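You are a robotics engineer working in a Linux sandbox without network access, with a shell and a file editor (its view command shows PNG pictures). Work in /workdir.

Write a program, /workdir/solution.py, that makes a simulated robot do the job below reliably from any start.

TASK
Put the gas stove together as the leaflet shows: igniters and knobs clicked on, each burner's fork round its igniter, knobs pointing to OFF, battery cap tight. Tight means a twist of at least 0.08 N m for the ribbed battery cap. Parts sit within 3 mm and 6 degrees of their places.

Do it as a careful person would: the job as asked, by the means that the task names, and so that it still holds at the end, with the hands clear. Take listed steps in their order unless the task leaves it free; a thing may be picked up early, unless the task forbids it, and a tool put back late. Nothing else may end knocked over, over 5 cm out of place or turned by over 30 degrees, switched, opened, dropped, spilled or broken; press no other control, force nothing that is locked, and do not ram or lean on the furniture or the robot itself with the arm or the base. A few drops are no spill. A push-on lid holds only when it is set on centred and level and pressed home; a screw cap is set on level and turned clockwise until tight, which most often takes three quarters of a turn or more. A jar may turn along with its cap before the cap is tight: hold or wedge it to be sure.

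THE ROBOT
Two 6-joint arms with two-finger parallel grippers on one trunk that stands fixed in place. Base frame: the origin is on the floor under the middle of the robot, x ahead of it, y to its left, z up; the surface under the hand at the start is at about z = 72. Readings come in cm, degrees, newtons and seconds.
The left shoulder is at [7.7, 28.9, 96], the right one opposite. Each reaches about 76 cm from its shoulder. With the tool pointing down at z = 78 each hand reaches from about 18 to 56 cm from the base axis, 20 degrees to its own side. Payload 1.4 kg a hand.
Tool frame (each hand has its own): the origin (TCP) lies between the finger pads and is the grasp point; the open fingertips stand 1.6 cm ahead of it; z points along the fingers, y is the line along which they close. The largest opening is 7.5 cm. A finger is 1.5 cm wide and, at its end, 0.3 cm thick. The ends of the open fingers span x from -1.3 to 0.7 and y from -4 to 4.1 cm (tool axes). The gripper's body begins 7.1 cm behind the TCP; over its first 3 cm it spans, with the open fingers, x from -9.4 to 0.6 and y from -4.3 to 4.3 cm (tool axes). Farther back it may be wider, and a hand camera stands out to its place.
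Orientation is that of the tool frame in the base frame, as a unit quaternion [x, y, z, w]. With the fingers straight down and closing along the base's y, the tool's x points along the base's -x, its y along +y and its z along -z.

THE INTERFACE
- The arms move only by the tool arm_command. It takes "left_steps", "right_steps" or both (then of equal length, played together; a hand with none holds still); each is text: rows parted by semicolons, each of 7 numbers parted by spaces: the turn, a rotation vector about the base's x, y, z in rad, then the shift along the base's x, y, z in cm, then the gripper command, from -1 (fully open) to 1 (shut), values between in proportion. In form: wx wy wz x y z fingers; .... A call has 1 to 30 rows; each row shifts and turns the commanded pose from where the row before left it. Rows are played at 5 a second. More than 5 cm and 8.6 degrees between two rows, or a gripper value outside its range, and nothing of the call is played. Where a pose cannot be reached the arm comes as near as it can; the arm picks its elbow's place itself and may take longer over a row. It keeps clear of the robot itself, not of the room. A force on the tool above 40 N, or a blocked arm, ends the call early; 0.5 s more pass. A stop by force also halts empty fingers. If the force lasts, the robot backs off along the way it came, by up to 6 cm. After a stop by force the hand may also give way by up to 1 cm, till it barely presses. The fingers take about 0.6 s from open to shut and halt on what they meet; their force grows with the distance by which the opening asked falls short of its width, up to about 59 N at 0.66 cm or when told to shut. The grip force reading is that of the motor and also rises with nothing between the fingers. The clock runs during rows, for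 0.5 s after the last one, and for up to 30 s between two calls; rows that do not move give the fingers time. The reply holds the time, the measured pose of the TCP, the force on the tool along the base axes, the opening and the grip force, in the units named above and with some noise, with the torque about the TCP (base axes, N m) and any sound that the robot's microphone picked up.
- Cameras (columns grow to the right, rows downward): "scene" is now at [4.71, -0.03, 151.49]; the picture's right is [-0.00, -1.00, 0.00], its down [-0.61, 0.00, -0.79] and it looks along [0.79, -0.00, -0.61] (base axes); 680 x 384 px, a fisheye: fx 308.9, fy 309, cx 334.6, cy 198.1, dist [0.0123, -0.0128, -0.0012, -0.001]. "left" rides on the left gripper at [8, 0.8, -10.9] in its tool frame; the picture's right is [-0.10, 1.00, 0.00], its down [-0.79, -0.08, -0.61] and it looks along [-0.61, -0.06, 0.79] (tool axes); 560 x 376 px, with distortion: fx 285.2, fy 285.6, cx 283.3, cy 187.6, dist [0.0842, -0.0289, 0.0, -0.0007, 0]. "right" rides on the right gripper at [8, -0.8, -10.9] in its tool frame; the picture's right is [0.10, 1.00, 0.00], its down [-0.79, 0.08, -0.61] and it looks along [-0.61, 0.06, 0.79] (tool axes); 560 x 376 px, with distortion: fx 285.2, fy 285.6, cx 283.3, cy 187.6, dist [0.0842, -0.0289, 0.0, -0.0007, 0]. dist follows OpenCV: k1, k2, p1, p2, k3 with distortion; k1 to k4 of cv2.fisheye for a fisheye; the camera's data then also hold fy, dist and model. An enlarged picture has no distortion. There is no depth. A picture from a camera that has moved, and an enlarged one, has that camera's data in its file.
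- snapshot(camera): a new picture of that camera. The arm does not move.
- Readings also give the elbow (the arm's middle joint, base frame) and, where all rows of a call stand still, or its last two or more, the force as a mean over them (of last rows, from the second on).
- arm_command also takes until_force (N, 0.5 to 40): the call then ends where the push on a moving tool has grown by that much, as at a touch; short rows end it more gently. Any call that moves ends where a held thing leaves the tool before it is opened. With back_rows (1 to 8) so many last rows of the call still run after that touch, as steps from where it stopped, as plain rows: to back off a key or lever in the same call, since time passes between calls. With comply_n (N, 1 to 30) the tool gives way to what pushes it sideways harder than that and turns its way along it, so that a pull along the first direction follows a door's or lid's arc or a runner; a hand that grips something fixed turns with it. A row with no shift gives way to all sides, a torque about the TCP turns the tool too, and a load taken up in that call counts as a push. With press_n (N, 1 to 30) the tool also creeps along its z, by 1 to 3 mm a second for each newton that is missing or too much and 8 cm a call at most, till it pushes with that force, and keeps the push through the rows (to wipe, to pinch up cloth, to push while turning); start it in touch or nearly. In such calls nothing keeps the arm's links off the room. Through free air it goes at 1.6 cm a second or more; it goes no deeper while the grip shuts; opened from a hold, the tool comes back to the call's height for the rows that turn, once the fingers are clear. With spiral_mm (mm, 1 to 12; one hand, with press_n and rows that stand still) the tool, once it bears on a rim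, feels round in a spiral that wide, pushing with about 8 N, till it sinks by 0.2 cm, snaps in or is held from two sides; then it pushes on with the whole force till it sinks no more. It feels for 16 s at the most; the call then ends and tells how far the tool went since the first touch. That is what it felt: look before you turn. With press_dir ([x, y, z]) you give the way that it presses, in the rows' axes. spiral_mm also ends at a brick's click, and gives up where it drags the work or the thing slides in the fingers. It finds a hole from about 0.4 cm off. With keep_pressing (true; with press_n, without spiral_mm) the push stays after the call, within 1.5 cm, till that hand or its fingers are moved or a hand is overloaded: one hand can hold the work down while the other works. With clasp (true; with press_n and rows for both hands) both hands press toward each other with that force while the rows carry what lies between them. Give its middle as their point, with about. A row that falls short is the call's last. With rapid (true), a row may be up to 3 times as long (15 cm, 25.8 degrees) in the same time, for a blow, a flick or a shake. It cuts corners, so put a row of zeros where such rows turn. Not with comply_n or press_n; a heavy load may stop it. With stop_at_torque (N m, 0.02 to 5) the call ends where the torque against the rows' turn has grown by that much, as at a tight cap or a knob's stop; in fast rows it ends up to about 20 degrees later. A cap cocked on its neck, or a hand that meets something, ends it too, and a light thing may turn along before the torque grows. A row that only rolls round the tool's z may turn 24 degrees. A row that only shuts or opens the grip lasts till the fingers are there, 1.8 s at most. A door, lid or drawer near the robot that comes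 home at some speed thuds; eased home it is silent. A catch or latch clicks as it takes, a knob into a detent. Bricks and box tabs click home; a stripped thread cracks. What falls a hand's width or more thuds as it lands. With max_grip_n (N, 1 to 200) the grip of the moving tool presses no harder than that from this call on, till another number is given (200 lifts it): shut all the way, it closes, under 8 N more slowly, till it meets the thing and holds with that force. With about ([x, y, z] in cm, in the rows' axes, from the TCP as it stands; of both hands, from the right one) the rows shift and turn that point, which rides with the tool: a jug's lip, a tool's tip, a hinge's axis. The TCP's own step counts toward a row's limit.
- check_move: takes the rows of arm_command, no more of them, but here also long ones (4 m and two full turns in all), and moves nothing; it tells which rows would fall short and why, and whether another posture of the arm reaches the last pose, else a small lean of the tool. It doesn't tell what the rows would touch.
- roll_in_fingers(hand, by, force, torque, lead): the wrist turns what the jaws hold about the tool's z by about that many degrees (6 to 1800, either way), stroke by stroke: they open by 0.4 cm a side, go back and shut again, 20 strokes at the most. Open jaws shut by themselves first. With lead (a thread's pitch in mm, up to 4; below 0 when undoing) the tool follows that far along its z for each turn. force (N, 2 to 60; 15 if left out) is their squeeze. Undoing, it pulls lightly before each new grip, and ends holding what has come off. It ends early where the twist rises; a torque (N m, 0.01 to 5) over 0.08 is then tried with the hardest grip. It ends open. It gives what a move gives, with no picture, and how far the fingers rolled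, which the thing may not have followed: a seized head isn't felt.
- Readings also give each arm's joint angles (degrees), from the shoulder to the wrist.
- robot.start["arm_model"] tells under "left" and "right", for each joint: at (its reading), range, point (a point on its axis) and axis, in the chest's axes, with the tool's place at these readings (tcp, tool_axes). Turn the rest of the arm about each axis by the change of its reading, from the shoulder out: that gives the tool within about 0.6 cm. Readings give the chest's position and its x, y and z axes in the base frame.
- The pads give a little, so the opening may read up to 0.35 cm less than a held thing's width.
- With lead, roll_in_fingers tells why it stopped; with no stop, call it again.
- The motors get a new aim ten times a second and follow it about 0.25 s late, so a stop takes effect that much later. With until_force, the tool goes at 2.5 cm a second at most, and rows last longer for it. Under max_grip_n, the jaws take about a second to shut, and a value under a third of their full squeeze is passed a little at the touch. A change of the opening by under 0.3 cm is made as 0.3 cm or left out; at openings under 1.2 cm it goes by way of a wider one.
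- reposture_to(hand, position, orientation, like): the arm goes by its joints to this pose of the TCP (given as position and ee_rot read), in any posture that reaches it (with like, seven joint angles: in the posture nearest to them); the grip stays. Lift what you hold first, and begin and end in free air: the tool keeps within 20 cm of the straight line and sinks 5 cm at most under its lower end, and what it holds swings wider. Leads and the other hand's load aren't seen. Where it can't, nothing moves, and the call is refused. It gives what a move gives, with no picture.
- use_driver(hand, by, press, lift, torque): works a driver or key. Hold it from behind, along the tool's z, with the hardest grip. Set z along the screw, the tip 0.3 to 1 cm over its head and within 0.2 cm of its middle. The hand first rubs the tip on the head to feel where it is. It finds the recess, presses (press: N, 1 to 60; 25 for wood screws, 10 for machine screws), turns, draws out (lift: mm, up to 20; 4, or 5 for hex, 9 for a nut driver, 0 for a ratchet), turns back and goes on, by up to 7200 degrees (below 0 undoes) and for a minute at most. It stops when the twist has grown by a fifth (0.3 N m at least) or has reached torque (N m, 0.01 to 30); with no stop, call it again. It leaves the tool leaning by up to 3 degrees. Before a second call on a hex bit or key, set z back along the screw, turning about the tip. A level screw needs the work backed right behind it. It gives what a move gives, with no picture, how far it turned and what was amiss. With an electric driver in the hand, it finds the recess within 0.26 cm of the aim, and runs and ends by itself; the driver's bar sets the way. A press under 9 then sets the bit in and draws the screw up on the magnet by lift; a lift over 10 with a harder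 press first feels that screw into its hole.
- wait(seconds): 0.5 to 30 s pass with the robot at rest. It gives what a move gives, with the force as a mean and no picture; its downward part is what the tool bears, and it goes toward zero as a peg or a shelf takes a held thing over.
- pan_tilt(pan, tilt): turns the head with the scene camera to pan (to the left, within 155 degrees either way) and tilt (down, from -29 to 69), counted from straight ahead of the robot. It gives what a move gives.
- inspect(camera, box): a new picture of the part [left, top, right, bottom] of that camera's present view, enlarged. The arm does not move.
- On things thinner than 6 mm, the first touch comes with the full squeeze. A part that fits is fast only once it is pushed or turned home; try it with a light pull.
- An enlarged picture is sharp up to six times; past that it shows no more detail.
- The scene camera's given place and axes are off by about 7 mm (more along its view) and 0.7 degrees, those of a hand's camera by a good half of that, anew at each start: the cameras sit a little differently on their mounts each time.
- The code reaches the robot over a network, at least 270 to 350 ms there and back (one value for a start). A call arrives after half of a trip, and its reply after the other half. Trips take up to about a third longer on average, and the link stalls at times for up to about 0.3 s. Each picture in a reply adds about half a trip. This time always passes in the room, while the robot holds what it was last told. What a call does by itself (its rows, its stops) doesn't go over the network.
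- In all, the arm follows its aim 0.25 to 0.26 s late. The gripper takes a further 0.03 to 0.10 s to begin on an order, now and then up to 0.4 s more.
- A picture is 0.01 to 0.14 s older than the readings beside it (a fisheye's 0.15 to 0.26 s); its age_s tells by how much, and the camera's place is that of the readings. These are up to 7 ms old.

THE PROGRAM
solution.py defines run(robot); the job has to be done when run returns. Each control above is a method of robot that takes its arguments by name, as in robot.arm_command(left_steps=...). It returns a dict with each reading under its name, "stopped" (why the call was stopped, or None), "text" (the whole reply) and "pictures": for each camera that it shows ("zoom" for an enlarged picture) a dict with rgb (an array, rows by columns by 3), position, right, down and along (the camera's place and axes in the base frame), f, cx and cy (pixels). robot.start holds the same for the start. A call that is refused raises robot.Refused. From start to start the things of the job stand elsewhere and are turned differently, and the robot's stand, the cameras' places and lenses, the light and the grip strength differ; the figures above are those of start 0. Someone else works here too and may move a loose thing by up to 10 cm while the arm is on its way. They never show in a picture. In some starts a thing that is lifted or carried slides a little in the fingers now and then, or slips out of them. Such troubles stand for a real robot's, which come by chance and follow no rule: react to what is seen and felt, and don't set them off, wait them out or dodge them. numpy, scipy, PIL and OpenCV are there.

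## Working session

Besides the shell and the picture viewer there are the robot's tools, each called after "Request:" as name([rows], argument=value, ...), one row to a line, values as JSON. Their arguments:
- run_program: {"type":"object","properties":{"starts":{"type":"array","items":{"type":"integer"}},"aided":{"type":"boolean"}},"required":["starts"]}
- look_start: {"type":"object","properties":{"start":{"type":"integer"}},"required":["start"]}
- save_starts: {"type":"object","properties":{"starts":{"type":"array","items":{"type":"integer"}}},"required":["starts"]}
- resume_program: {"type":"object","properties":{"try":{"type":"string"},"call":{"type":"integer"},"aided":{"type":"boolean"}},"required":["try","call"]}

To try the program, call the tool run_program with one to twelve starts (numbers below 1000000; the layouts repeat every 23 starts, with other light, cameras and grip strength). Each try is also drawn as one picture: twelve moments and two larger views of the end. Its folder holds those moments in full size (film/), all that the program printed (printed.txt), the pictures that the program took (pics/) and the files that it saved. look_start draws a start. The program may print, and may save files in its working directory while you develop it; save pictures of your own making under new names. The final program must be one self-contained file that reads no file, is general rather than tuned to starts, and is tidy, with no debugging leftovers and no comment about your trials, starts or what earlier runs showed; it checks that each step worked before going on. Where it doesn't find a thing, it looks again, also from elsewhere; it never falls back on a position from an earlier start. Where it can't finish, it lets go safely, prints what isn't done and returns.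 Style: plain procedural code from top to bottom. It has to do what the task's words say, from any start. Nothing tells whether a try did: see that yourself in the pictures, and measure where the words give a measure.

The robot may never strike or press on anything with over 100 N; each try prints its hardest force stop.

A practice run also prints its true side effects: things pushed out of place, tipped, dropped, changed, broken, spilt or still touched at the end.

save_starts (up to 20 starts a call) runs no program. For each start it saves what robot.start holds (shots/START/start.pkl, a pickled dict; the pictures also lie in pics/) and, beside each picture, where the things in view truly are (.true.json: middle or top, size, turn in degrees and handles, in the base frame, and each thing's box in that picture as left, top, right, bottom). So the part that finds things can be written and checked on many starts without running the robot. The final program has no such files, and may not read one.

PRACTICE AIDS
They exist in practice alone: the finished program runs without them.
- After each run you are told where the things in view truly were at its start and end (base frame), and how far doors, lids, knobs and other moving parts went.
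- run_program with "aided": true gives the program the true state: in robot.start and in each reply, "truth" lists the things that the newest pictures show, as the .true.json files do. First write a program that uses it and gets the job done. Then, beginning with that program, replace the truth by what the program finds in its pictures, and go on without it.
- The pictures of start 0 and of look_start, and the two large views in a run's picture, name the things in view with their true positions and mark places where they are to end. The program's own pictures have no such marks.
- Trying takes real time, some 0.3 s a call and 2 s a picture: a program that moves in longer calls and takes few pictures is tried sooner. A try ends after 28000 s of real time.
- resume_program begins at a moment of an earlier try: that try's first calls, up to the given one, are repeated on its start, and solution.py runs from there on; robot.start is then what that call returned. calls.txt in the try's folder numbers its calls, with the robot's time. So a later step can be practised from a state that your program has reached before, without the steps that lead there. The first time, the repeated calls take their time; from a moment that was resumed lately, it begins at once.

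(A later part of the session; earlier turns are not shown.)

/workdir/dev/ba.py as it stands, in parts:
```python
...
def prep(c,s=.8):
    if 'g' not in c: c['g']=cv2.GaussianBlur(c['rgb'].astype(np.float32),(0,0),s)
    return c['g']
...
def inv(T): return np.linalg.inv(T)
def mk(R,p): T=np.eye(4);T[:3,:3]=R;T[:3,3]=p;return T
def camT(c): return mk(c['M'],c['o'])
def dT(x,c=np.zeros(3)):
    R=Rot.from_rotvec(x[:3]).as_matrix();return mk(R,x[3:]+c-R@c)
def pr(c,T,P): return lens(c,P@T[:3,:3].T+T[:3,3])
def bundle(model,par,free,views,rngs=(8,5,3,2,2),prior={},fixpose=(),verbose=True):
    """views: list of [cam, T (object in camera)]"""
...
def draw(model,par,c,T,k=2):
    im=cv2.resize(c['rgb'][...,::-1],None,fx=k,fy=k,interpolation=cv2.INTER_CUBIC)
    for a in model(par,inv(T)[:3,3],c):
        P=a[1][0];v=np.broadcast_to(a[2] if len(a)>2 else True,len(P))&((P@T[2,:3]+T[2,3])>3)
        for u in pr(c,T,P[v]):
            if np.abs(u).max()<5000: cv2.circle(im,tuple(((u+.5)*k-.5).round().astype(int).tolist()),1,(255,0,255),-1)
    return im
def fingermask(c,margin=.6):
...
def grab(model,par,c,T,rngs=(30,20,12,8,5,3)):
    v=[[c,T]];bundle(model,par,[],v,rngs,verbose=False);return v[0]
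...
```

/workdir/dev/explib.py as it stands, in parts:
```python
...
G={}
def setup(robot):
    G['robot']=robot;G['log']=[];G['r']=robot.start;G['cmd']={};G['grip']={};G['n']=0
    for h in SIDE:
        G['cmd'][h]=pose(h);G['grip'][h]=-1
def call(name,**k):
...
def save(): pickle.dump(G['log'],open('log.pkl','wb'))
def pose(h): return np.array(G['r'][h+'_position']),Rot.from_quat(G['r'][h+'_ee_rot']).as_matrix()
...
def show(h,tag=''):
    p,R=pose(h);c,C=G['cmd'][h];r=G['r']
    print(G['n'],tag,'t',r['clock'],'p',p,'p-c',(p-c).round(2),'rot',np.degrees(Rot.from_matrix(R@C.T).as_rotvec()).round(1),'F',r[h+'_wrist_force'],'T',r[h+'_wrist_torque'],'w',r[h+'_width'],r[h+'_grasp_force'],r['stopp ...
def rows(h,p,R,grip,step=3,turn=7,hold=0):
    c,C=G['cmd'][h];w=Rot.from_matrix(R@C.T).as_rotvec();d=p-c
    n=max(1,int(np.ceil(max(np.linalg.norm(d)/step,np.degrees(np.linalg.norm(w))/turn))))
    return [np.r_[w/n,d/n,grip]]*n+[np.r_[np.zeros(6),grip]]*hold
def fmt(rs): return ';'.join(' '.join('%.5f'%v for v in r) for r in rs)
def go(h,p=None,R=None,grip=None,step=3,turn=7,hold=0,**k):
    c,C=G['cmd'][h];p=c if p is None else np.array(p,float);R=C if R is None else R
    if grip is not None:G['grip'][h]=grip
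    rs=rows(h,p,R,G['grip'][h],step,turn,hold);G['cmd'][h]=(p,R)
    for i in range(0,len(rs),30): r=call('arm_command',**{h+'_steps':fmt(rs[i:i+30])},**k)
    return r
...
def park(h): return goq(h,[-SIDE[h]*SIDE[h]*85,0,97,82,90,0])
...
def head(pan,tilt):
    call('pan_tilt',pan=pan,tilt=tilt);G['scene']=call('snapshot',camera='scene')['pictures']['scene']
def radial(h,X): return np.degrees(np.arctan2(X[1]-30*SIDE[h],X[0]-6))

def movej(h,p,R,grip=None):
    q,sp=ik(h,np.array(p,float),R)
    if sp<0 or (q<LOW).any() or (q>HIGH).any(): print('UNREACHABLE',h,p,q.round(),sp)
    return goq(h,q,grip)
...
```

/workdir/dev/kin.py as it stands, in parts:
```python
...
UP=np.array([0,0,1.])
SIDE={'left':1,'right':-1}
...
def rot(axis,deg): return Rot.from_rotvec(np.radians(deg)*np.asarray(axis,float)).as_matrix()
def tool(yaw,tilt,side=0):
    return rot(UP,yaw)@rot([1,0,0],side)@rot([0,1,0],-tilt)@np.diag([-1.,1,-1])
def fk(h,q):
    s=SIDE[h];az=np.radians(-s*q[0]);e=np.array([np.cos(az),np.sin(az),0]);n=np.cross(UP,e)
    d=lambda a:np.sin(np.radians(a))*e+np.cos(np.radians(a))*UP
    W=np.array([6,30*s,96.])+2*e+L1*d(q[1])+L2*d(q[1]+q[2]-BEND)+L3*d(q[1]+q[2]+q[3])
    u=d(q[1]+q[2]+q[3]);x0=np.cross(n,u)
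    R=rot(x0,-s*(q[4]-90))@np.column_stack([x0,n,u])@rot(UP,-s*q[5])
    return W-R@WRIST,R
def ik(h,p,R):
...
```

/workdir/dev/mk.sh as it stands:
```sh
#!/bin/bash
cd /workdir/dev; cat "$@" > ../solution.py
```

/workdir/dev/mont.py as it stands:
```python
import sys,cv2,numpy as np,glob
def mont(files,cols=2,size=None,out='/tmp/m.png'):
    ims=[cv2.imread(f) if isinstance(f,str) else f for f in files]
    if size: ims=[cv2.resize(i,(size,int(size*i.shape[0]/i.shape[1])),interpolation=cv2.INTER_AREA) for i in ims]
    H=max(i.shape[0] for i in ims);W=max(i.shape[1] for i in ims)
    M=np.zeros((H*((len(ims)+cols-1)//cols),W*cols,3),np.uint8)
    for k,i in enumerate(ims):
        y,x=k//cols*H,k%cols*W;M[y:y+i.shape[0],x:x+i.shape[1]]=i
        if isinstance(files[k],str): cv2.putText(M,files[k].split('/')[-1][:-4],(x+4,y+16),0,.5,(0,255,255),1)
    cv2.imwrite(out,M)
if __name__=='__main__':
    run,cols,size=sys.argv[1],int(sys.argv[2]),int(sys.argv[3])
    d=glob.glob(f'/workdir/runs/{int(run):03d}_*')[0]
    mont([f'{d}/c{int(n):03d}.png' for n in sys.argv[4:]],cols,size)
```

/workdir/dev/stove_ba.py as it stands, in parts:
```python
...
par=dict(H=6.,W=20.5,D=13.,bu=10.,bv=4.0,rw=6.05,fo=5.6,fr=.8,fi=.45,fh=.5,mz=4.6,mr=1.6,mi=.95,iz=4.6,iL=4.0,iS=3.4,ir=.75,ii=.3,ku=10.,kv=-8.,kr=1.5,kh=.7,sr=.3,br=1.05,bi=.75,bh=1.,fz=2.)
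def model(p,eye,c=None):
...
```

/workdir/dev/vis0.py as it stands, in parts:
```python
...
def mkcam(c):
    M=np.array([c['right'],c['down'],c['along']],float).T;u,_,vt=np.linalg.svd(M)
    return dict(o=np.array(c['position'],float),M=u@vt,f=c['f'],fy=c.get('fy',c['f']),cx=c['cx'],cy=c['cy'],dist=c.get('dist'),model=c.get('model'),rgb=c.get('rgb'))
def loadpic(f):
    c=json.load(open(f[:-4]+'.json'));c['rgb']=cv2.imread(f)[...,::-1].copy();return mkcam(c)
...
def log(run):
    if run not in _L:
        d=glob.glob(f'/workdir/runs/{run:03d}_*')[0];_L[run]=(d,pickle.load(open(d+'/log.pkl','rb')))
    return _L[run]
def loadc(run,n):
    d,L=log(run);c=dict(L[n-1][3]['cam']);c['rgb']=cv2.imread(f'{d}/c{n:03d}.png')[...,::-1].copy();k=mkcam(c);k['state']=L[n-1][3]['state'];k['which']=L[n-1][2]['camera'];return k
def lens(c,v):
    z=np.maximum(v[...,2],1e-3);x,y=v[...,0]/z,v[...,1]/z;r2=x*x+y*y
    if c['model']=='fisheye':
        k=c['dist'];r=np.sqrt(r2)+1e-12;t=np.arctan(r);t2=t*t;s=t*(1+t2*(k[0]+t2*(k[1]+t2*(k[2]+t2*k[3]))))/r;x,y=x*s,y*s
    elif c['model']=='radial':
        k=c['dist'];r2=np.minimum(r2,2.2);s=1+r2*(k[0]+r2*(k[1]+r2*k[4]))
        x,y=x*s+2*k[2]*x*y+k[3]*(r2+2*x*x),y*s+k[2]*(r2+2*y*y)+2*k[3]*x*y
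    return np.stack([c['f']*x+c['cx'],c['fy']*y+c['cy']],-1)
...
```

View /tmp/m.png

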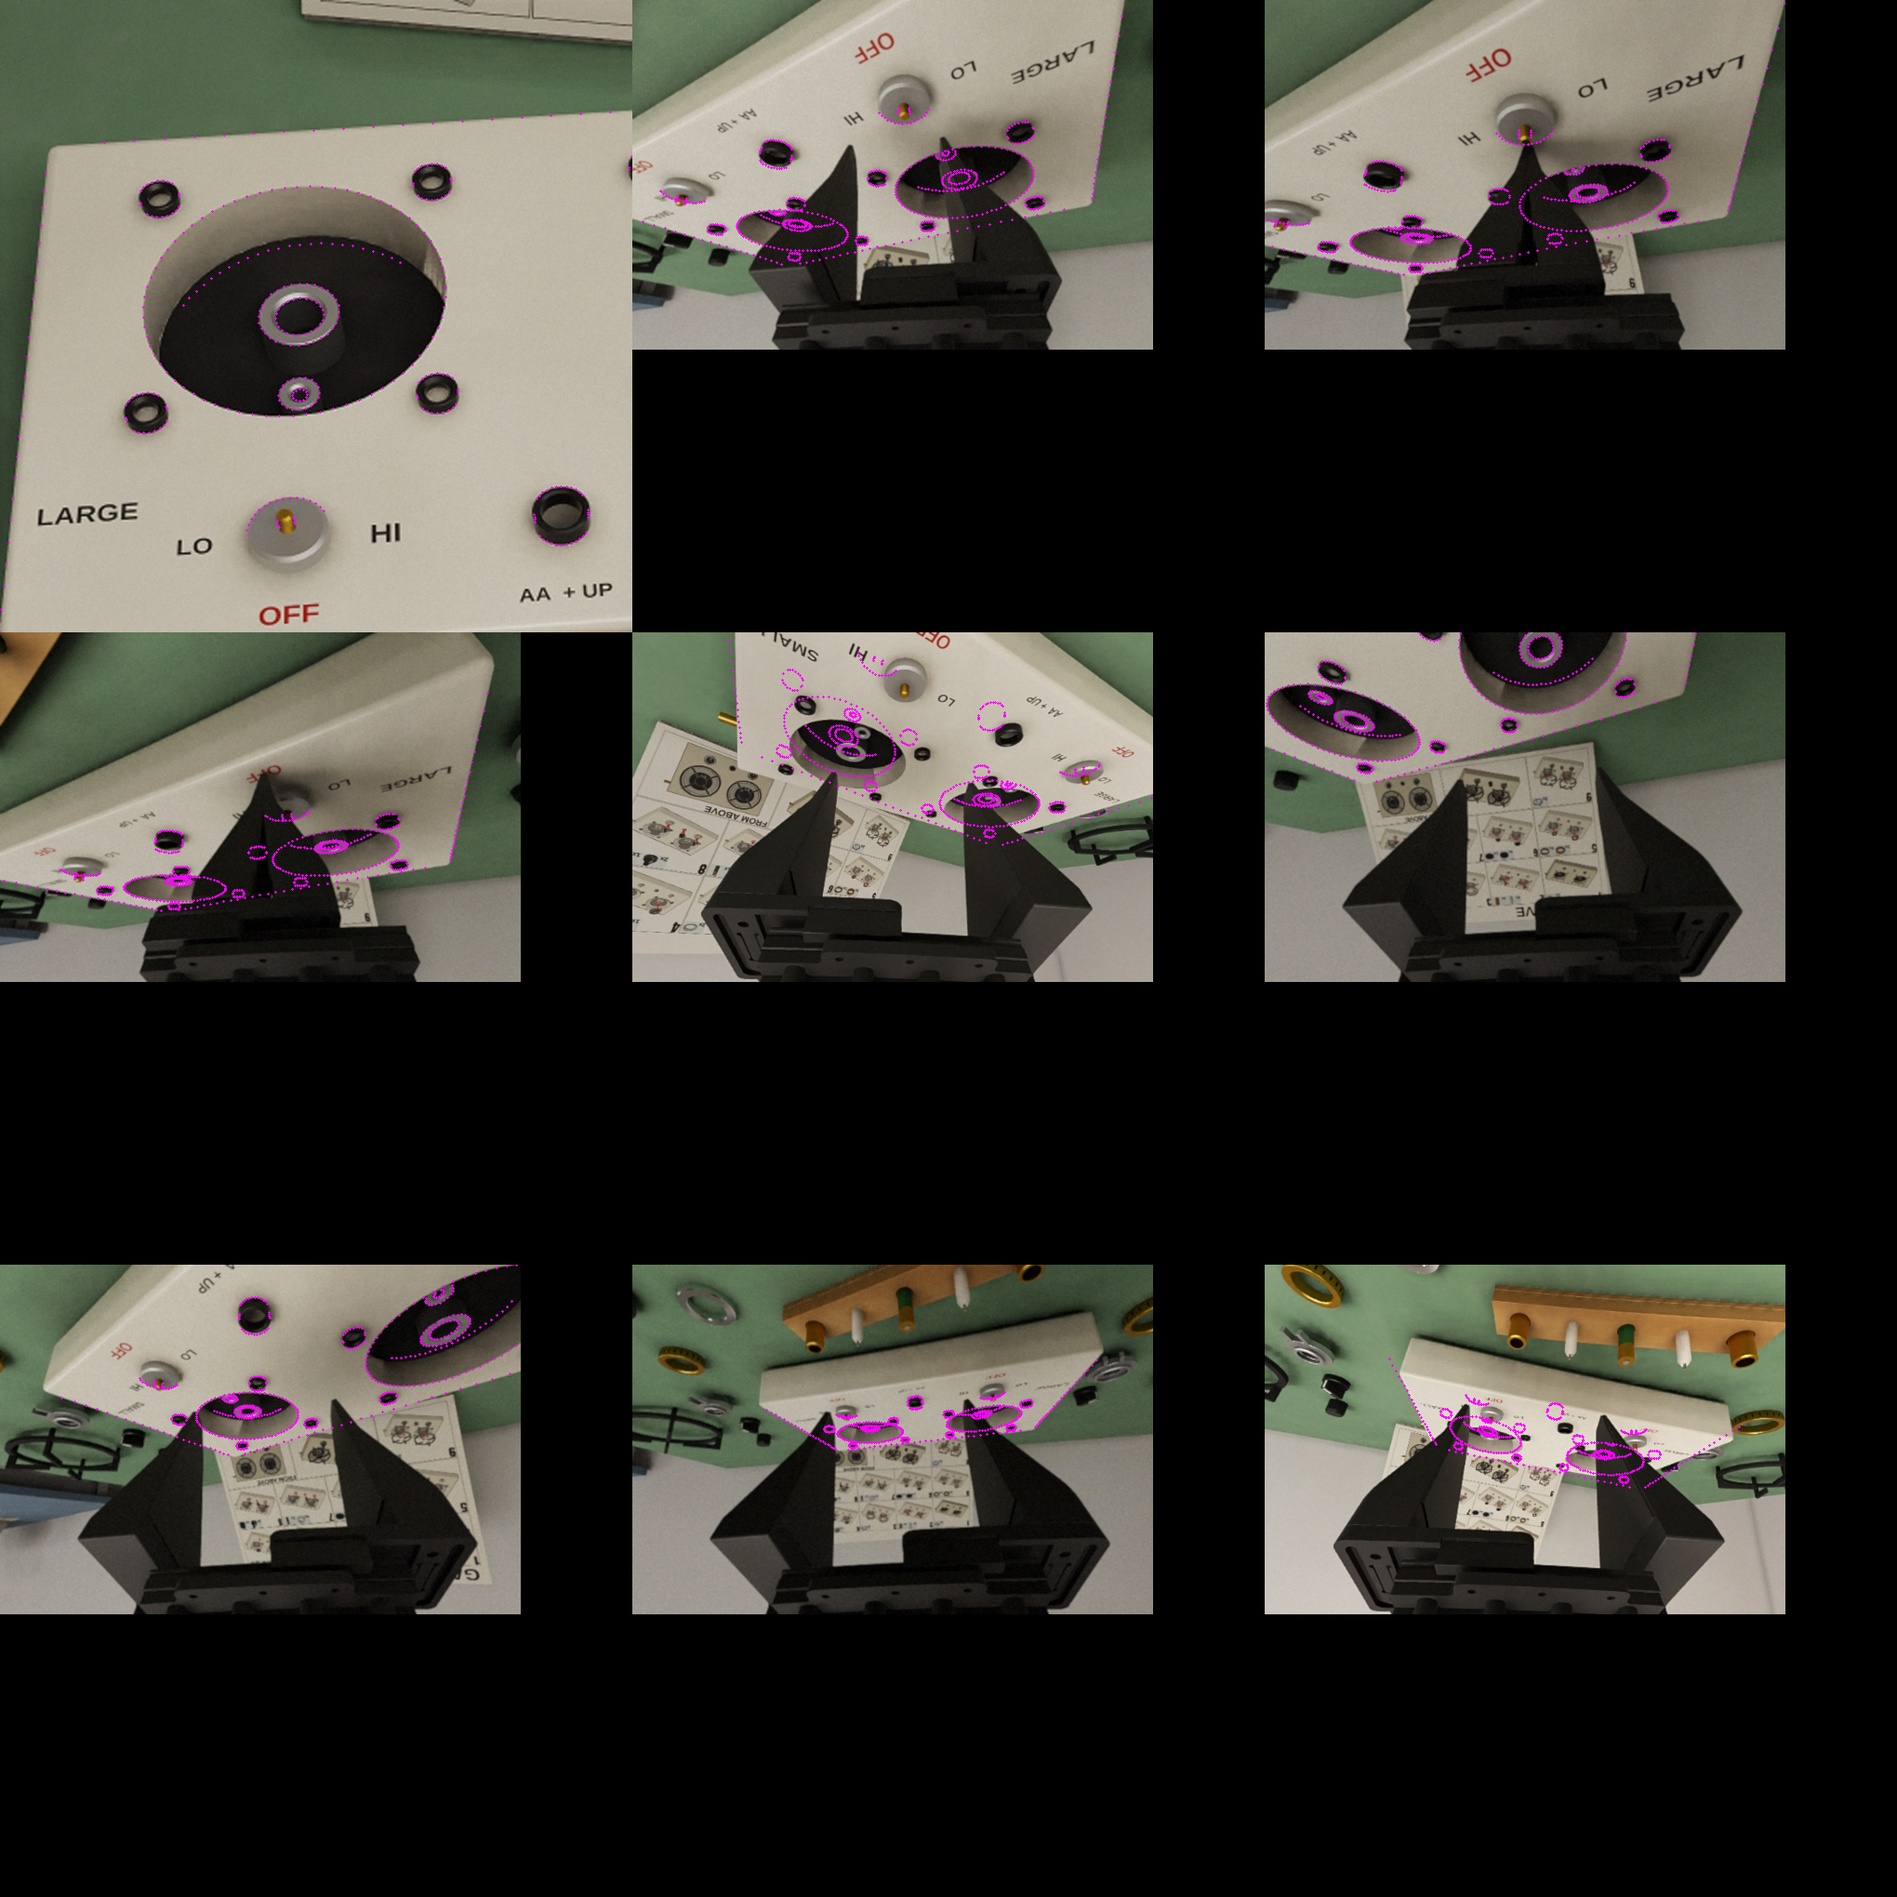

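```bash
cd /workdir/dev; cat >> ba.py <<'E'
def edgemaps(c,blur):
    g=prep(c,);gx=cv2.Sobel(g,cv2.CV_32F,1,0)/8;gy=cv2.Sobel(g,cv2.CV_32F,0,1)/8
    a,b,d=(gx*gx).sum(2),(gx*gy).sum(2),(gy*gy).sum(2);m=np.sqrt(a+d);th=.5*np.arctan2(2*b,a-d);m=m/(m+12)
    if 'mask' in c:m=np.where(c['mask']>0,.05,m)
    E=[cv2.GaussianBlur(cv2.dilate((m*np.cos(th-k*np.pi/8)**8).astype(np.float32),np.ones((3,3))),(0,0),blur) for k in range(8)]
    return np.array(E)
def coarse(model,par,c,T,centre,srot=3.,spos=.5,n=4000,seed=0):
    rg=np.random.default_rng(seed);cur=model(par,inv(T)[:3,3],c);P=np.vstack([a[1][0] for a in cur]);D=np.vstack([a[1][1] for a in cur])
    vis=np.concatenate([np.broadcast_to(a[2] if len(a)>2 else True,len(a[1][0])) for a in cur]);P,D=P[vis],D[vis]
    uv=pr(c,T,P);tg=pr(c,T,P+.01*D)-uv;k=np.round(np.arctan2(tg[:,0],-tg[:,1])/(np.pi/8)).astype(int)%8
    V=P@T[:3,:3].T+T[:3,3]-centre;H,W=c['rgb'].shape[:2];sd=np.r_[[np.radians(srot)]*3,[spos]*3];X=rg.normal(size=(n,6))*sd
    for blur,shr in ((4,.3),(3,.15),(2,.07),(1.2,.03),(1.,0)):
        E=edgemaps(c,blur*max(1,c['f']/400));Rm=Rot.from_rotvec(X[:,:3]).as_matrix()
        u=lens(c,np.einsum('nij,mj->nmi',Rm,V)+centre+X[:,None,3:]).round().astype(int);ins=(u>=0).all(2)&(u[...,0]<W)&(u[...,1]<H)
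        s=np.where(ins,E[k,u[...,1].clip(0,H-1),u[...,0].clip(0,W-1)],.05).mean(1);best=X[np.argsort(-s)[:20]]
        X=np.vstack([best,np.repeat(best,60,0)+rg.normal(size=(1200,6))*sd*shr])
    return dT(best[0],centre)@T
E
cat > /tmp/t.py <<'E'
import sys;sys.path.insert(0,'/workdir/dev')
from stove_ba import *
from mont import mont
Rs=rot(UP,-85);S=mk(Rs,np.array([61.2,4.7,72])+Rs@[-1.15,0,0])
par.update(bv=3.5,rw=6.,fo=5.55,mz=4.9,iL=3.7,iS=3.1,kv=-8.4,fz=2.9,ir=.8,br=1.,iz=4.5)
views=[]
for f in ('003_start0/pics/009_zoom','004_start0/pics/006_zoom','004_start0/pics/007_zoom'):
    c=loadpic('/workdir/runs/'+f+'.png');views.append(grab(model,par,c,inv(camT(c))@mk(np.eye(3),[.7,.3,0])@S,(12,8,5,3)))
ids=((6,4),(6,10),(6,17),(5,69),(5,103),(5,107),(5,99),(5,65))
for run,n in ids:
    c=loadc(run,n);fingermask(c);T0=inv(camT(c))@S;h=c['which'];p=np.array(c['state'][h+'_position'])
    T1=coarse(model,par,c,T0,(p-c['o'])@c['M']);v=grab(model,par,c,T1,(5,3,2));views.append(v)
for k,n in ((6,70),(7,104),(8,108)):
    c=loadc(5,n);views.append(grab(model,par,c,views[k][1],(5,3)))
obs,rs=bundle(model,par,['W','bv','rw','fo','fr','mr','mi','ir','ii','iL','iS','kv','kr','br','fz','mz','iz','ku','fh','bh','kh','sr'],views,(4,3,2,2))
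for (run,n),(c,T) in zip(ids,views[3:]):
    E=S@inv(T)@inv(camT(c));h=c['which'];p=np.array(c['state'][h+'_position'])
    print(run,n,h,'rot',np.degrees(Rot.from_matrix(E[:3,:3]).as_rotvec()).round(1),'tcp',(E[:3,:3]@p+E[:3,3]-p).round(2))
for c,T in views[:3]:
    E=S@inv(T)@inv(camT(c));print('scene',np.degrees(Rot.from_matrix(E[:3,:3]).as_rotvec()).round(1),((S@inv(T))[:3,3]-c['o']).round(2))
mont([draw(model,par,c,T,1) for c,T in (views[6],views[11],views[12],views[13])],2)
E
time python3 /tmp/t.py
```

```text
rms [(685, 0.11), (686, 0.15), (359, 0.41), (247, 0.27), (331, 0.32), (220, 0.26), (440, 0.19), (447, 0.26), (500, 0.3), (343, 0.5), (288, 0.33), (122, 0.25), (195, 0.29), (55, 0.32)]
{'W': '20.382(0.002)', 'bv': '3.724(0.004)', 'rw': '5.968(0.001)', 'fo': '5.549(0.001)', 'fr': '0.784(0.001)', 'mr': '1.609(0.001)', 'mi': '0.950(0.001)', 'ir': '0.805(0.002)', 'ii': '0.340(0.002)', 'iL': '3.766(0.005)', 'iS': '3.171(0.005)', 'kv': '-8.085(0.006)', 'kr': '1.438(0.004)', 'br': '1.035(0.002)', 'fz': '2.994(0.002)', 'mz': '4.959(0.002)', 'iz': '4.574(0.005)', 'ku': '9.998(0.002)', 'fh': '0.445(0.002)', 'bh': '0.739(0.004)', 'kh': '0.751(0.006)', 'sr': '0.299(0.002)'}
6 4 left rot [-0.7 -1.9  0.3] tcp [-0.26 -0.04  0.38]
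6 10 left rot [-0.5 -2.   0.6] tcp [-0.18  0.25  0.36]
6 17 left rot [-0.5 -2.   0.6] tcp [-0.18  0.3   0.36]
5 69 right rot [-3.   2.6  0.7] tcp [-0.02 -1.43 -0.76]
5 103 left rot [-0.6 -1.9  0.5] tcp [-0.33  0.25  0.42]
5 107 left rot [-0.7 -1.6  0.5] tcp [-0.34  0.21  0.23]
5 99 left rot [-1.  -1.8  0.3] tcp [-0.53 -0.1   0.14]
5 65 right rot [-3.9  2.   1. ] tcp [-0.09 -1.74 -0.86]
scene [0.  0.5 0. ] [ 0.37 -0.28 -0.44]
scene [0.  0.5 0. ] [ 0.27 -0.29 -0.41]
scene [0.  0.4 0. ] [ 0.36 -0.25 -0.55]
real	0m18.057s
user	0m18.904s
sys	0m0.995s
```

View /tmp/m.png

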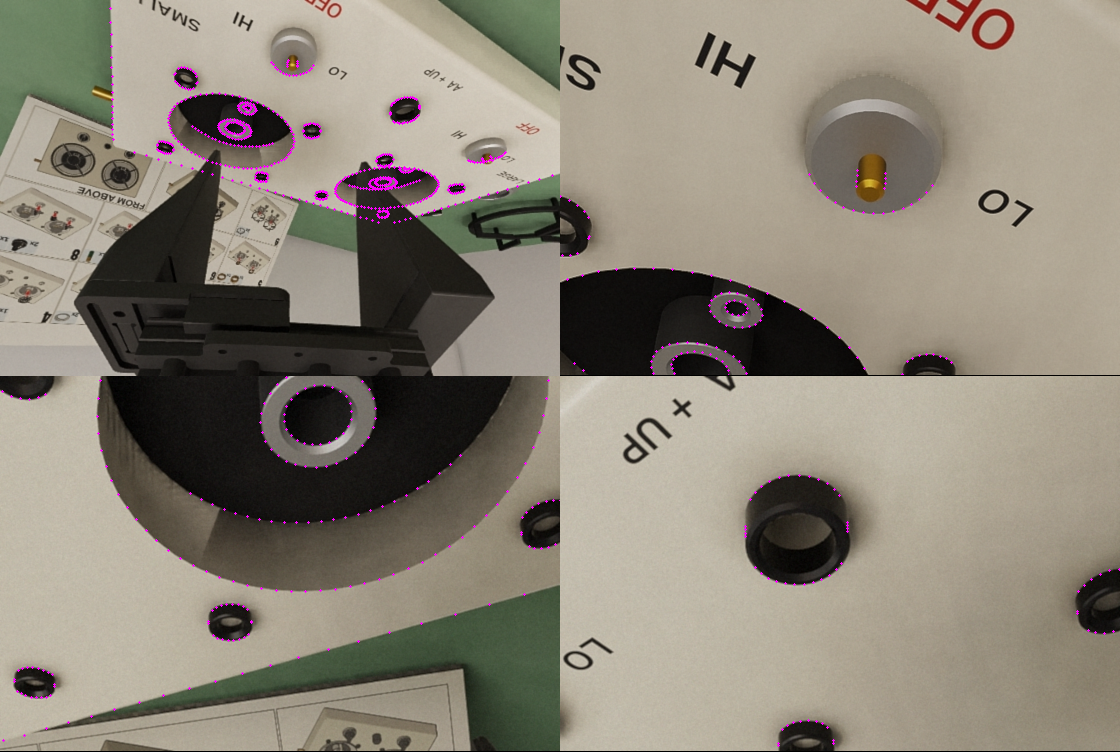

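```bash
cd /workdir; cat > dev/e3.py <<'E'
def st():
    r=call('snapshot',camera='scene')
    print('   stove',[(t['centre'],t['yaw'],t['tilt']) for t in (r['truth']['things'] if isinstance(r['truth'],dict) else r['truth']) if 'gas stove' in t['name']])
def servo(h,p,R,n=3):
    for i in range(n):
        go(h,G['cmd'][h][0]+(p-pose(h)[0]),R,hold=1)
def run(robot):
    setup(robot)
    park('right');head(0,50)
    h='left';X=np.array([52.,15.,79.5])
    R=tool(radial(h,X),15)
    movej(h,X+[0,0,8],R,-0.3)
    go(h,X+[0,0,2],R,hold=2);servo(h,X+[0,0,2],R);show(h)
    servo(h,X,R,2);show(h)
    call('snapshot',camera=h)
    go(h,grip=1);show(h,'shut')
    for i in range(7):
        go(h,G['cmd'][h][0]+[-1,.2,0],step=.25);show(h,'pull');st()
    call('snapshot',camera=h)
    go(h,pose(h)[0]);go(h,grip=-.3);go(h,G['cmd'][h][0]+[0,0,8],grip=-.3)
    R=tool(-10,30);go(h,[42,21,86],R,grip=1);go(h,[42,21,77],R);st()
    for i in range(10):
        go(h,G['cmd'][h][0]+[1,0,0],step=.25);show(h,'push');st()
    go(h,[41,21,78],R);go(h,[41,21,88],R)
    save()
E
dev/mk.sh kin.py explib.py e3.py
```

```text
(no output)
```

Request:
run_program(starts=[0], aided=true)

```text
start 0: the program ran to its end; ended at 67 s after 55 calls; force stops 0; side effects: none; picture: runs/007_start0/film.png
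truly, at the start (base frame, cm): cream gas stove middle [61.2, 4.7, 75.9], turned -85.0 degrees; brass mixer tube middle [36.6, 14.8, 74.6], turned -75.0 degrees; drip ring middle [41.0, 45.6, 72.9], turned -88.0 degrees; large burner head middle [58.4, 33.6, 73.4], turned -64.0 degrees; large flame ring middle [49.2, 33.0, 72.6], turned -89.0 degrees; large burner cap middle [37.1, 31.5, 72.7], turned -92.0 degrees; black pan support middle [62.6, 52.5, 74.4], turned -97.0 degrees; chrome knob bezel middle [34.8, 23.2, 72.4], turned -78.0 degrees; brass mixer tube middle [41.9, -4.5, 74.6], turned -75.0 degrees; drip ring middle [44.8, -42.6, 72.9], turned -107.0 degrees; small burner head middle [56.9, -28.3, 73.4], turned -82.0 degrees; small flame ring middle [46.8, -23.9, 72.6], turned -99.0 degrees; small burner cap middle [36.7, -22.2, 72.7], turned -84.0 degrees; black pan support middle [64.9, -43.3, 74.4], turned -92.0 degrees; chrome knob bezel middle [39.3, -14.3, 72.4], turned -102.0 degrees; green igniter battery middle [39.3, 5.1, 75.1], turned -75.0 degrees
truly, at the end (base frame, cm): cream gas stove middle [61.2, 4.6, 75.9], turned -85.0 degrees; brass mixer tube middle [36.6, 14.8, 74.6], turned -75.0 degrees; drip ring middle [41.0, 45.6, 72.9], turned -88.0 degrees; large flame ring middle [49.2, 33.0, 72.6], turned -89.0 degrees; large burner cap middle [37.1, 31.5, 72.7], turned -92.0 degrees; black pan support middle [62.6, 52.5, 74.4], turned -97.0 degrees; chrome knob bezel middle [34.8, 23.2, 72.4], turned -78.0 degrees; brass mixer tube middle [41.9, -4.5, 74.6], turned -75.0 degrees; drip ring middle [44.8, -42.6, 72.9], turned -107.0 degrees; small burner head middle [56.9, -28.3, 73.4], turned -82.0 degrees; small flame ring middle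 [46.8, -23.9, 72.6], turned -99.0 degrees; small burner cap middle [36.7, -22.2, 72.7], turned -84.0 degrees; black pan support middle [64.9, -43.3, 74.4], turned -92.0 degrees; chrome knob bezel middle [39.3, -14.3, 72.4], turned -102.0 degrees; green igniter battery middle [39.3, 5.1, 75.1], turned -75.0 degrees; black stove knob middle [69.7, 36.3, 73.3], turned -119.0 degrees
 1.57] rot [-2.4 -7.2  0.1] F [8.5, -2.7, 3.6] T [-0.01, 0.2, -0.07] w 2.89 58.5  
   stove [([61.2, 4.6, 75.9], -85.0, 0)]
21 pull t 28.7 p [51.44 15.22 79.55] p-c [ 4.43 -1.36  1.49] rot [-2.9 -9.  -0.1] F [10.2, -2.6, 1.8] T [0.04, 0.17, -0.03] w 2.89 59.1  
   stove [([61.2, 4.6, 75.9], -85.0, 0)]
23 pull t 31.1 p [51.36 15.24 79.54] p-c [ 5.35 -1.54  1.48] rot [ -3.6 -10.9  -0. ] F [11.4, -3.8, -0.6] T [0.02, 0.16, -0.04] w 2.89 59.4  
   stove [([61.2, 4.6, 75.9], -85.0, 0)]
25 pull t 33.5 p [51.25 15.25 79.48] p-c [ 6.24 -1.73  1.42] rot [ -4.2 -12.7   0. ] F [15.1, -4.5, 0.6] T [0.08, 0.13, -0.02] w 2.89 58.8  
   stove [([61.2, 4.6, 75.9], -85.0, 0)]
   stove [([61.2, 4.6, 75.9], -85.0, 0)]
34 push t 43.8 p [42.57 20.56 77.26] p-c [-0.43 -0.44  0.26] rot [-0.2 -0.1 -1.1] F [-4.0, -0.2, 1.1] T [0.01, 0.0, -0.04] w 0.0 43.1  
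   stove [([61.2, 4.6, 75.9], -85.0, 0)]
36 push t 45.9 p [43.98 20.49 77.58] p-c [-0.02 -0.51  0.58] rot [-0.5 -1.2 -0.7] F [-5.5, 0.4, 2.7] T [-0.05, -0.04, -0.01] w 0.0 43.6  
   stove [([61.2, 4.6, 75.9], -85.0, 0)]
38 push t 48.0 p [45.04 20.54 77.56] p-c [ 0.04 -0.46  0.56] rot [-0.5 -1.2 -0.2] F [-4.9, 1.0, 2.9] T [-0.04, -0.07, 0.01] w 0.0 43.4  
   stove [([61.2, 4.6, 75.9], -85.0, 0)]
40 push t 50.1 p [45.56 20.54 77.56] p-c [-0.44 -0.46  0.56] rot [-0.3 -0.5 -0.2] F [-7.2, -0.1, 3.9] T [-0.03, -0.15, 0.05] w 0.0 43.3  
   stove [([61.2, 4.6, 75.9], -85.0, 0)]
42 push t 52.3 p [45.56 20.55 77.62] p-c [-1.44 -0.45  0.62] rot [-0.1  1.8 -0.2] F [-10.6, 0.1, 8.7] T [-0.01, -0.26, 0.07] w 0.0 42.9  
   stove [([61.2, 4.6, 75.9], -85.0, 0)]
44 push t 54.4 p [45.61 20.56 77.7 ] p-c [-2.39 -0.44  0.7 ] rot [ 0.1  3.8 -0.2] F [-13.3, -0.5, 11.6] T [-0.08, -0.33, 0.11] w 0.0 43.1  
   stove [([61.2, 4.6, 75.9], -85.0, 0)]
46 push t 56.5 p [45.64 20.57 77.78] p-c [-3.36 -0.43  0.78] rot [ 0.   5.9 -0.2] F [-16.6, 1.3, 15.2] T [-0.09, -0.38, 0.1] w 0.0 42.6  
   stove [([61.2, 4.6, 75.9], -85.0, 0)]
48 push t 58.6 p [45.66 20.58 77.85] p-c [-4.34 -0.42  0.85] rot [ 0.1  8.  -0.3] F [-18.3, 2.1, 16.4] T [-0.08, -0.4, 0.13] w 0.0 43.3  
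   stove [([61.2, 4.6, 75.9], -85.0, 0)]
50 push t 60.7 p [45.69 20.58 77.93] p-c [-5.31 -0.42  0.93] rot [ 0.2 10.1 -0.4] F [-20.5, 1.3, 19.2] T [-0.12, -0.46, 0.15] w 0.0 43.4  
   stove [([61.2, 4.6, 75.9], -85.0, 0)]
52 push t 62.9 p [45.72 20.6  78.  ] p-c [-6.28 -0.4   1.  ] rot [ 0.3 12.4 -0.5] F [-21.9, 1.8, 19.5] T [-0.12, -0.51, 0.11] w 0.0 43.4  
   stove [([61.2, 4.6, 75.9], -85.0, 0)]
```

```bash
cd /workdir/dev; cat >> kin.py <<'E'
def jac(h,q):
    p,R=fk(h,q);J=np.zeros((6,6))
    for j in range(6):
        p2,R2=fk(h,q+1e-3*np.eye(6)[j]);J[:3,j]=(p2-p)/np.radians(1e-3);J[3:,j]=Rot.from_matrix(R2@R.T).as_rotvec()/np.radians(1e-3)
    return J
E
cat > /tmp/t.py <<'E'
import sys;sys.path.insert(0,'/workdir/dev')
from vis0 import *;from kin import *
np.set_printoptions(linewidth=200,suppress=True)
for run,h in ((7,'left'),(4,'right'),(5,'right'),(5,'left')):
  d,L=log(run);E=[];T=[]
  for n,name,k,r,cmd in L:
    if name=='arm_command' and h+'_steps' in k:
        q=ik(h,np.array(r[h+'_position']),Rot.from_quat(r[h+'_ee_rot']).as_matrix())[0];qc=ik(h,*cmd[h])[0]
        J=jac(h,q);tau=J.T@np.r_[np.array(r[h+'_wrist_force'])/100,r[h+'_wrist_torque']]
        E.append(qc-q);T.append(-tau)
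        if run==4 and n>14 or run==5 and h=='right' and n>15 and n%4==0: print(run,n,q.round(0),(qc-q).round(2),(-tau).round(2))
  E,T=np.array(E),np.array(T)
  print(run,h,[np.polyfit(np.radians(E[:,j]),T[:,j],1).round(2).tolist() for j in range(6)])
E
python3 /tmp/t.py
```

```text
7 left [[47.48, 0.03], [24.79, 0.88], [82.51, 0.09], [16.02, -0.16], [16.05, 0.07], [5.63, -0.01]]
4 16 [23. 32. 77. 72. 89.  3.] [ 0.07  1.25 -1.36 -0.41  0.83  0.11] [-0.31 -0.79 -2.   -1.51  0.05  0.04]
4 17 [23. 32. 77. 72. 89.  3.] [-0.06  1.27 -1.36 -0.33  0.69  0.12] [-0.13 -0.81 -2.12 -1.6   0.09  0.03]
4 18 [23. 32. 77. 72. 89.  3.] [-0.05  1.25 -1.33 -0.34  0.69  0.12] [ 0.11 -0.76 -2.04 -1.55  0.01  0.05]
4 20 [23. 32. 76. 72. 89.  3.] [-0.08  1.52 -1.54 -0.05  0.72  0.07] [-0.01 -0.51 -1.83 -1.51  0.03 -0.03]
4 21 [23. 32. 76. 72. 89.  3.] [-0.14  1.38 -1.47  0.13  0.7   0.01] [-0.22 -0.68 -1.93 -1.48  0.13  0.01]
4 22 [23. 33. 75. 72. 89.  3.] [-0.16  1.48 -1.41  0.22  0.75 -0.13] [-0.28 -0.78 -2.01 -1.52  0.13  0.01]
4 23 [23. 33. 75. 72. 89.  3.] [-0.17  1.29 -1.32  0.46  0.84 -0.13] [-0.13 -0.97 -2.3  -1.67  0.07  0.03]
4 24 [23. 33. 75. 72. 89.  3.] [-0.1   0.97 -0.78  0.35  0.81 -0.07] [ 0.06 -0.5  -1.25 -0.95  0.03 -0.01]
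4 25 [23. 33. 75. 72. 89.  3.] [-0.06  0.68 -0.27  0.24  0.79  0.08] [-0.1  -0.06 -0.22 -0.15  0.08 -0.01]
4 26 [23. 33. 75. 72. 89.  3.] [-0.03  0.33  0.31  0.02  0.79  0.11] [-0.1   0.3   0.63  0.42  0.07  0.  ]
4 27 [23. 33. 75. 72. 89.  3.] [-0.01 -0.03  0.87 -0.19  0.79  0.15] [-0.01  0.79  1.2   0.67  0.05 -0.02]
4 28 [24. 33. 75. 72. 89.  3.] [ 0.07  0.2   0.51 -0.05  0.79  0.35] [0.01 0.51 0.77 0.4  0.04 0.04]
4 29 [24. 33. 75. 72. 89.  3.] [ 0.2   0.28  0.32 -0.05  0.81  0.48] [-0.23  0.35  0.22 -0.03  0.14  0.06]
4 30 [24. 33. 74. 72. 89.  3.] [ 0.34  0.37  0.22 -0.05  0.81  0.62] [-0.13 -0.09 -0.09 -0.04  0.1   0.05]
4 31 [24. 33. 75. 72. 89.  4.] [ 0.49  0.54 -0.07  0.08  0.81  0.66] [ 0.22 -0.05 -0.08 -0.03 -0.03  0.05]
4 32 [24. 33. 75. 72. 89.  4.] [ 0.32  0.39  0.17 -0.01  0.81  0.35] [-0.14 -0.05 -0.15 -0.12  0.06  0.04]
4 33 [24. 33. 74. 72. 89.  4.] [ 0.11  0.19  0.49 -0.15  0.7   0.26] [-0.2   0.49  0.72  0.41  0.12 -0.02]
4 34 [24. 33. 74. 72. 89.  3.] [-0.    0.04  0.72 -0.24  0.7   0.14] [-0.03  0.48  0.81  0.49  0.06  0.02]
4 35 [23. 33. 75. 72. 89.  3.] [-0.04 -0.14  0.91 -0.25  0.7  -0.01] [ 0.46  0.71  1.13  0.65 -0.11 -0.04]
4 36 [23. 33. 75. 72. 89.  3.] [-0.06 -0.1   0.5   0.11  0.7  -0.03] [-0.31  0.34  0.6   0.37  0.21 -0.06]
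4 37 [23. 33. 75. 72. 89.  3.] [-0.09  0.02  0.05  0.45  0.7  -0.06] [ 0.15  0.22  0.35  0.2  -0.02  0.06]
4 38 [24. 33. 75. 72. 89.  3.] [-0.12 -0.19  0.02  0.44  0.64 -0.08] [-0.14 -0.28  0.05  0.28  0.13 -0.03]
4 39 [23. 33. 75. 72. 89.  3.] [-0.1  -0.05 -0.45  0.77  0.64 -0.06] [-0.08 -0.12 -0.13 -0.05  0.08 -0.01]
4 40 [23. 33. 75. 72. 89.  3.] [-0.06 -0.06 -0.12  0.45  0.64 -0.02] [-0.34 -0.13 -0.    0.12  0.19 -0.02]
4 41 [23. 33. 75. 72. 89.  3.] [-0.05 -0.08  0.23  0.12  0.64 -0.01] [-0.4   0.05  0.41  0.41  0.25 -0.04]
4 42 [23. 33. 74. 72. 89.  3.] [-0.06 -0.14  0.65 -0.24  0.64 -0.02] [-0.25  0.35  1.    0.76  0.18 -0.04]
4 43 [23. 33. 75. 72. 89.  3.] [-0.07 -0.05  0.76 -0.43  0.64 -0.04] [-0.37  0.74  1.58  1.06  0.22 -0.05]
4 45 [ 17.  19.  61.  68.  54. -39.] [-0.3  -1.39 -1.07 -0.99 -1.71 -1.41] [-0.42 -0.78 -0.82 -0.47 -0.02 -0.15]
4 right [[14.0, -0.11], [-24.29, 0.09], [80.48, 0.03], [-7.25, -0.19], [1.7, 0.06], [5.38, -0.01]]
5 16 [  3.  19. 100.  31.  90.   0.] [ 0.43  0.14  1.09 -0.95  0.81  0.56] [ 0.36  0.53  0.98  0.54 -0.12  0.11]
5 20 [ 9. 55. 55. 70. 90.  0.] [ 0.24  0.83 -0.76  0.2   0.44  0.57] [-0.18 -1.14 -2.26 -1.89  0.08  0.06]
5 24 [ 10.  -4. 132.  17.  90.   1.] [ 0.39 -0.8   1.04 -1.14  0.67  0.43] [ 0.58  0.22  1.17  0.75 -0.29  0.14]
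5 28 [15. 31. 96. 53. 90.  1.] [ 0.34  0.88 -0.9   0.25  0.08  0.34] [ 0.18 -1.01 -2.54 -1.66 -0.13  0.07]
5 32 [ 16. -29. 149.  26.  91.   2.] [ 0.45 -0.26  1.07 -1.03  0.64  0.43] [ 0.58  0.34  0.83  0.38 -0.41  0.17]
5 36 [26. 43. 78. 59. 90.  1.] [ 0.24  0.96 -1.58  0.98  0.03 -0.19] [ 0.42 -0.75 -1.85 -1.37 -0.16  0.04]
5 40 [ 27. -15. 141.  19.  91.   2.] [ 0.48 -0.67  0.89 -0.61  0.2  -0.28] [ 0.49  0.49  1.2   0.62 -0.28  0.05]
5 44 [-17.  45.  71.  63.  91.   0.] [-0.02  1.18 -1.42  0.68 -0.63  0.72] [ 0.02 -0.93 -1.95 -1.44 -0.04  0.05]
5 48 [-17. -10. 133.  22.  90.   1.] [ 0.66 -0.65  1.06 -0.94  0.73  0.72] [ 0.53  0.7   1.57  0.84 -0.27  0.13]
5 52 [-12.  28.  88.  29.  91.   1.] [ 0.39  1.5  -1.79  1.05  0.02 -0.28] [ 0.05 -0.66 -2.07 -1.49 -0.   -0.01]
5 56 [ 4. 29. 87. 29. 91.  2.] [ 0.03  1.46 -0.47 -0.91  0.07 -0.66] [ 0.05  0.05 -0.93 -0.87  0.03 -0.08]
5 60 [ 3. 56. 40. 48. 90.  1.] [-0.23  1.02 -0.09 -0.04  0.05 -0.55] [ 0.17 -1.35 -2.53 -2.44 -0.05 -0.03]
5 64 [ 50.  15. 110.  28. 111.  35.] [ 0.1  -1.26  0.88 -1.02  0.86  0.64] [-0.51  0.27  1.72  1.21  0.23 -0.11]
5 68 [29. 44. 67. 38. 91.  1.] [ 0.07  1.76 -1.42  0.51 -0.69 -0.57] [ 0.05 -1.52 -2.97 -2.23 -0.02 -0.03]
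5 right [[47.12, 0.07], [-30.46, -0.19], [67.54, -0.34], [-20.1, -0.49], [-4.18, -0.15], [0.61, 0.04]]
5 left [[25.78, -0.04], [-30.14, -0.02], [77.92, -0.08], [-24.79, -0.5], [-1.12, -0.01], [2.83, -0.0]]
```

```bash
cd /workdir/dev; cat > mk.sh <<'E'
#!/bin/bash
cd /workdir/dev; for f in "$@"; do sed -e '/^from \(vis0\|kin\|ba\|stove_ba\|mont\) import/d' -e "/^if __name__=='__main__':/,\$d" $f; done > ../solution.py
E
sed -i 's/^par=dict(.*/par=dict(H=6.,W=20.38,D=13.,bu=10.,bv=3.72,rw=5.97,fo=5.55,fr=.785,fi=.45,fh=.445,mz=4.96,mr=1.61,mi=.95,iz=4.57,iL=3.77,iS=3.17,ir=.805,ii=.34,ku=10.,kv=-8.085,kr=1.44,kh=.75,sr=.3,br=1.035,bi=.75,bh=.74,fz=3.)/' stove_ba.py
cat > e4.py <<'E'
def st():
    r=call('snapshot',camera='scene')
    print('   stove',[(t['centre'],t['yaw'],t['tilt']) for t in r['truth'] if 'gas stove' in t['name']])
def servo(h,p,R,n=3):
    for i in range(n):
        go(h,G['cmd'][h][0]+(p-pose(h)[0]),R,hold=1)
def see(h,S):
    c=mkcam(call('snapshot',camera=h)['pictures'][h]);c['which']=h;c['state']=G['r'];fingermask(c);p=pose(h)[0]
    T=coarse(model,par,c,inv(camT(c))@S,(p-c['o'])@c['M'],n=2500);T=grab(model,par,c,T,(5,3,2))[1]
    return camT(c)@T
def both(tg,grip,step=.5):
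    rs={h:rows(h,*tg[h],grip,step) for h in SIDE};n=max(map(len,rs.values()))
    for h in SIDE:
        t=np.sum(rs[h],0)/n;t[6]=grip;rs[h]=[t]*n;G['cmd'][h]=tg[h];G['grip'][h]=grip
    call('arm_command',left_steps=fmt(rs['left']),right_steps=fmt(rs['right']))
def run(robot):
    setup(robot)
    Rs=rot(UP,-85);S=mk(Rs,np.array([61.2,4.7,72])+Rs@[-1.15,0,0]);tg={}
    head(0,50)
    for h in SIDE:
        b=np.array([-10.*SIDE[h],-8.085,6.15,1]);X=(S@b)[:3]
        R=tool(radial(h,X)*.7,30)
        movej(h,X+[-1,0,7],R,-0.3);go(h,hold=1)
        S2=see(h,S);p=(S2@b)[:3]-R@[-.2,0,1.6];print(h,X,p)
        go(h,p+[0,0,2],R);servo(h,p+[0,0,2],R,2);servo(h,p,R,2);show(h)
        go(h,grip=1);show(h,'shut');call('snapshot',camera=h);tg[h]=pose(h)
    for i in range(12):
        new={}
        for h in SIDE:
            c,C=G['cmd'][h];p,R=pose(h);dR=Rot.from_matrix(tg[h][1]@R.T).as_rotvec()
            new[h]=(c+[-1.5,0,.8*(i<4)],Rot.from_rotvec(dR*.8).as_matrix()@C)
        both(new,1);show('left');show('right');st()
        if G['r']['stopped'] or G['r']['left_width']<1 or G['r']['right_width']<1 or pose('left')[0][0]<tg['left'][0][0]-6.5:break
    both({h:pose(h) for h in SIDE},1,2);both({h:G['cmd'][h] for h in SIDE},-.3)
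    both({h:(G['cmd'][h][0]+[0,0,8],G['cmd'][h][1]) for h in SIDE},-.3,2);st()
    save()
E
./mk.sh kin.py explib.py vis0.py ba.py stove_ba.py e4.py
```

```text
(no output)
```

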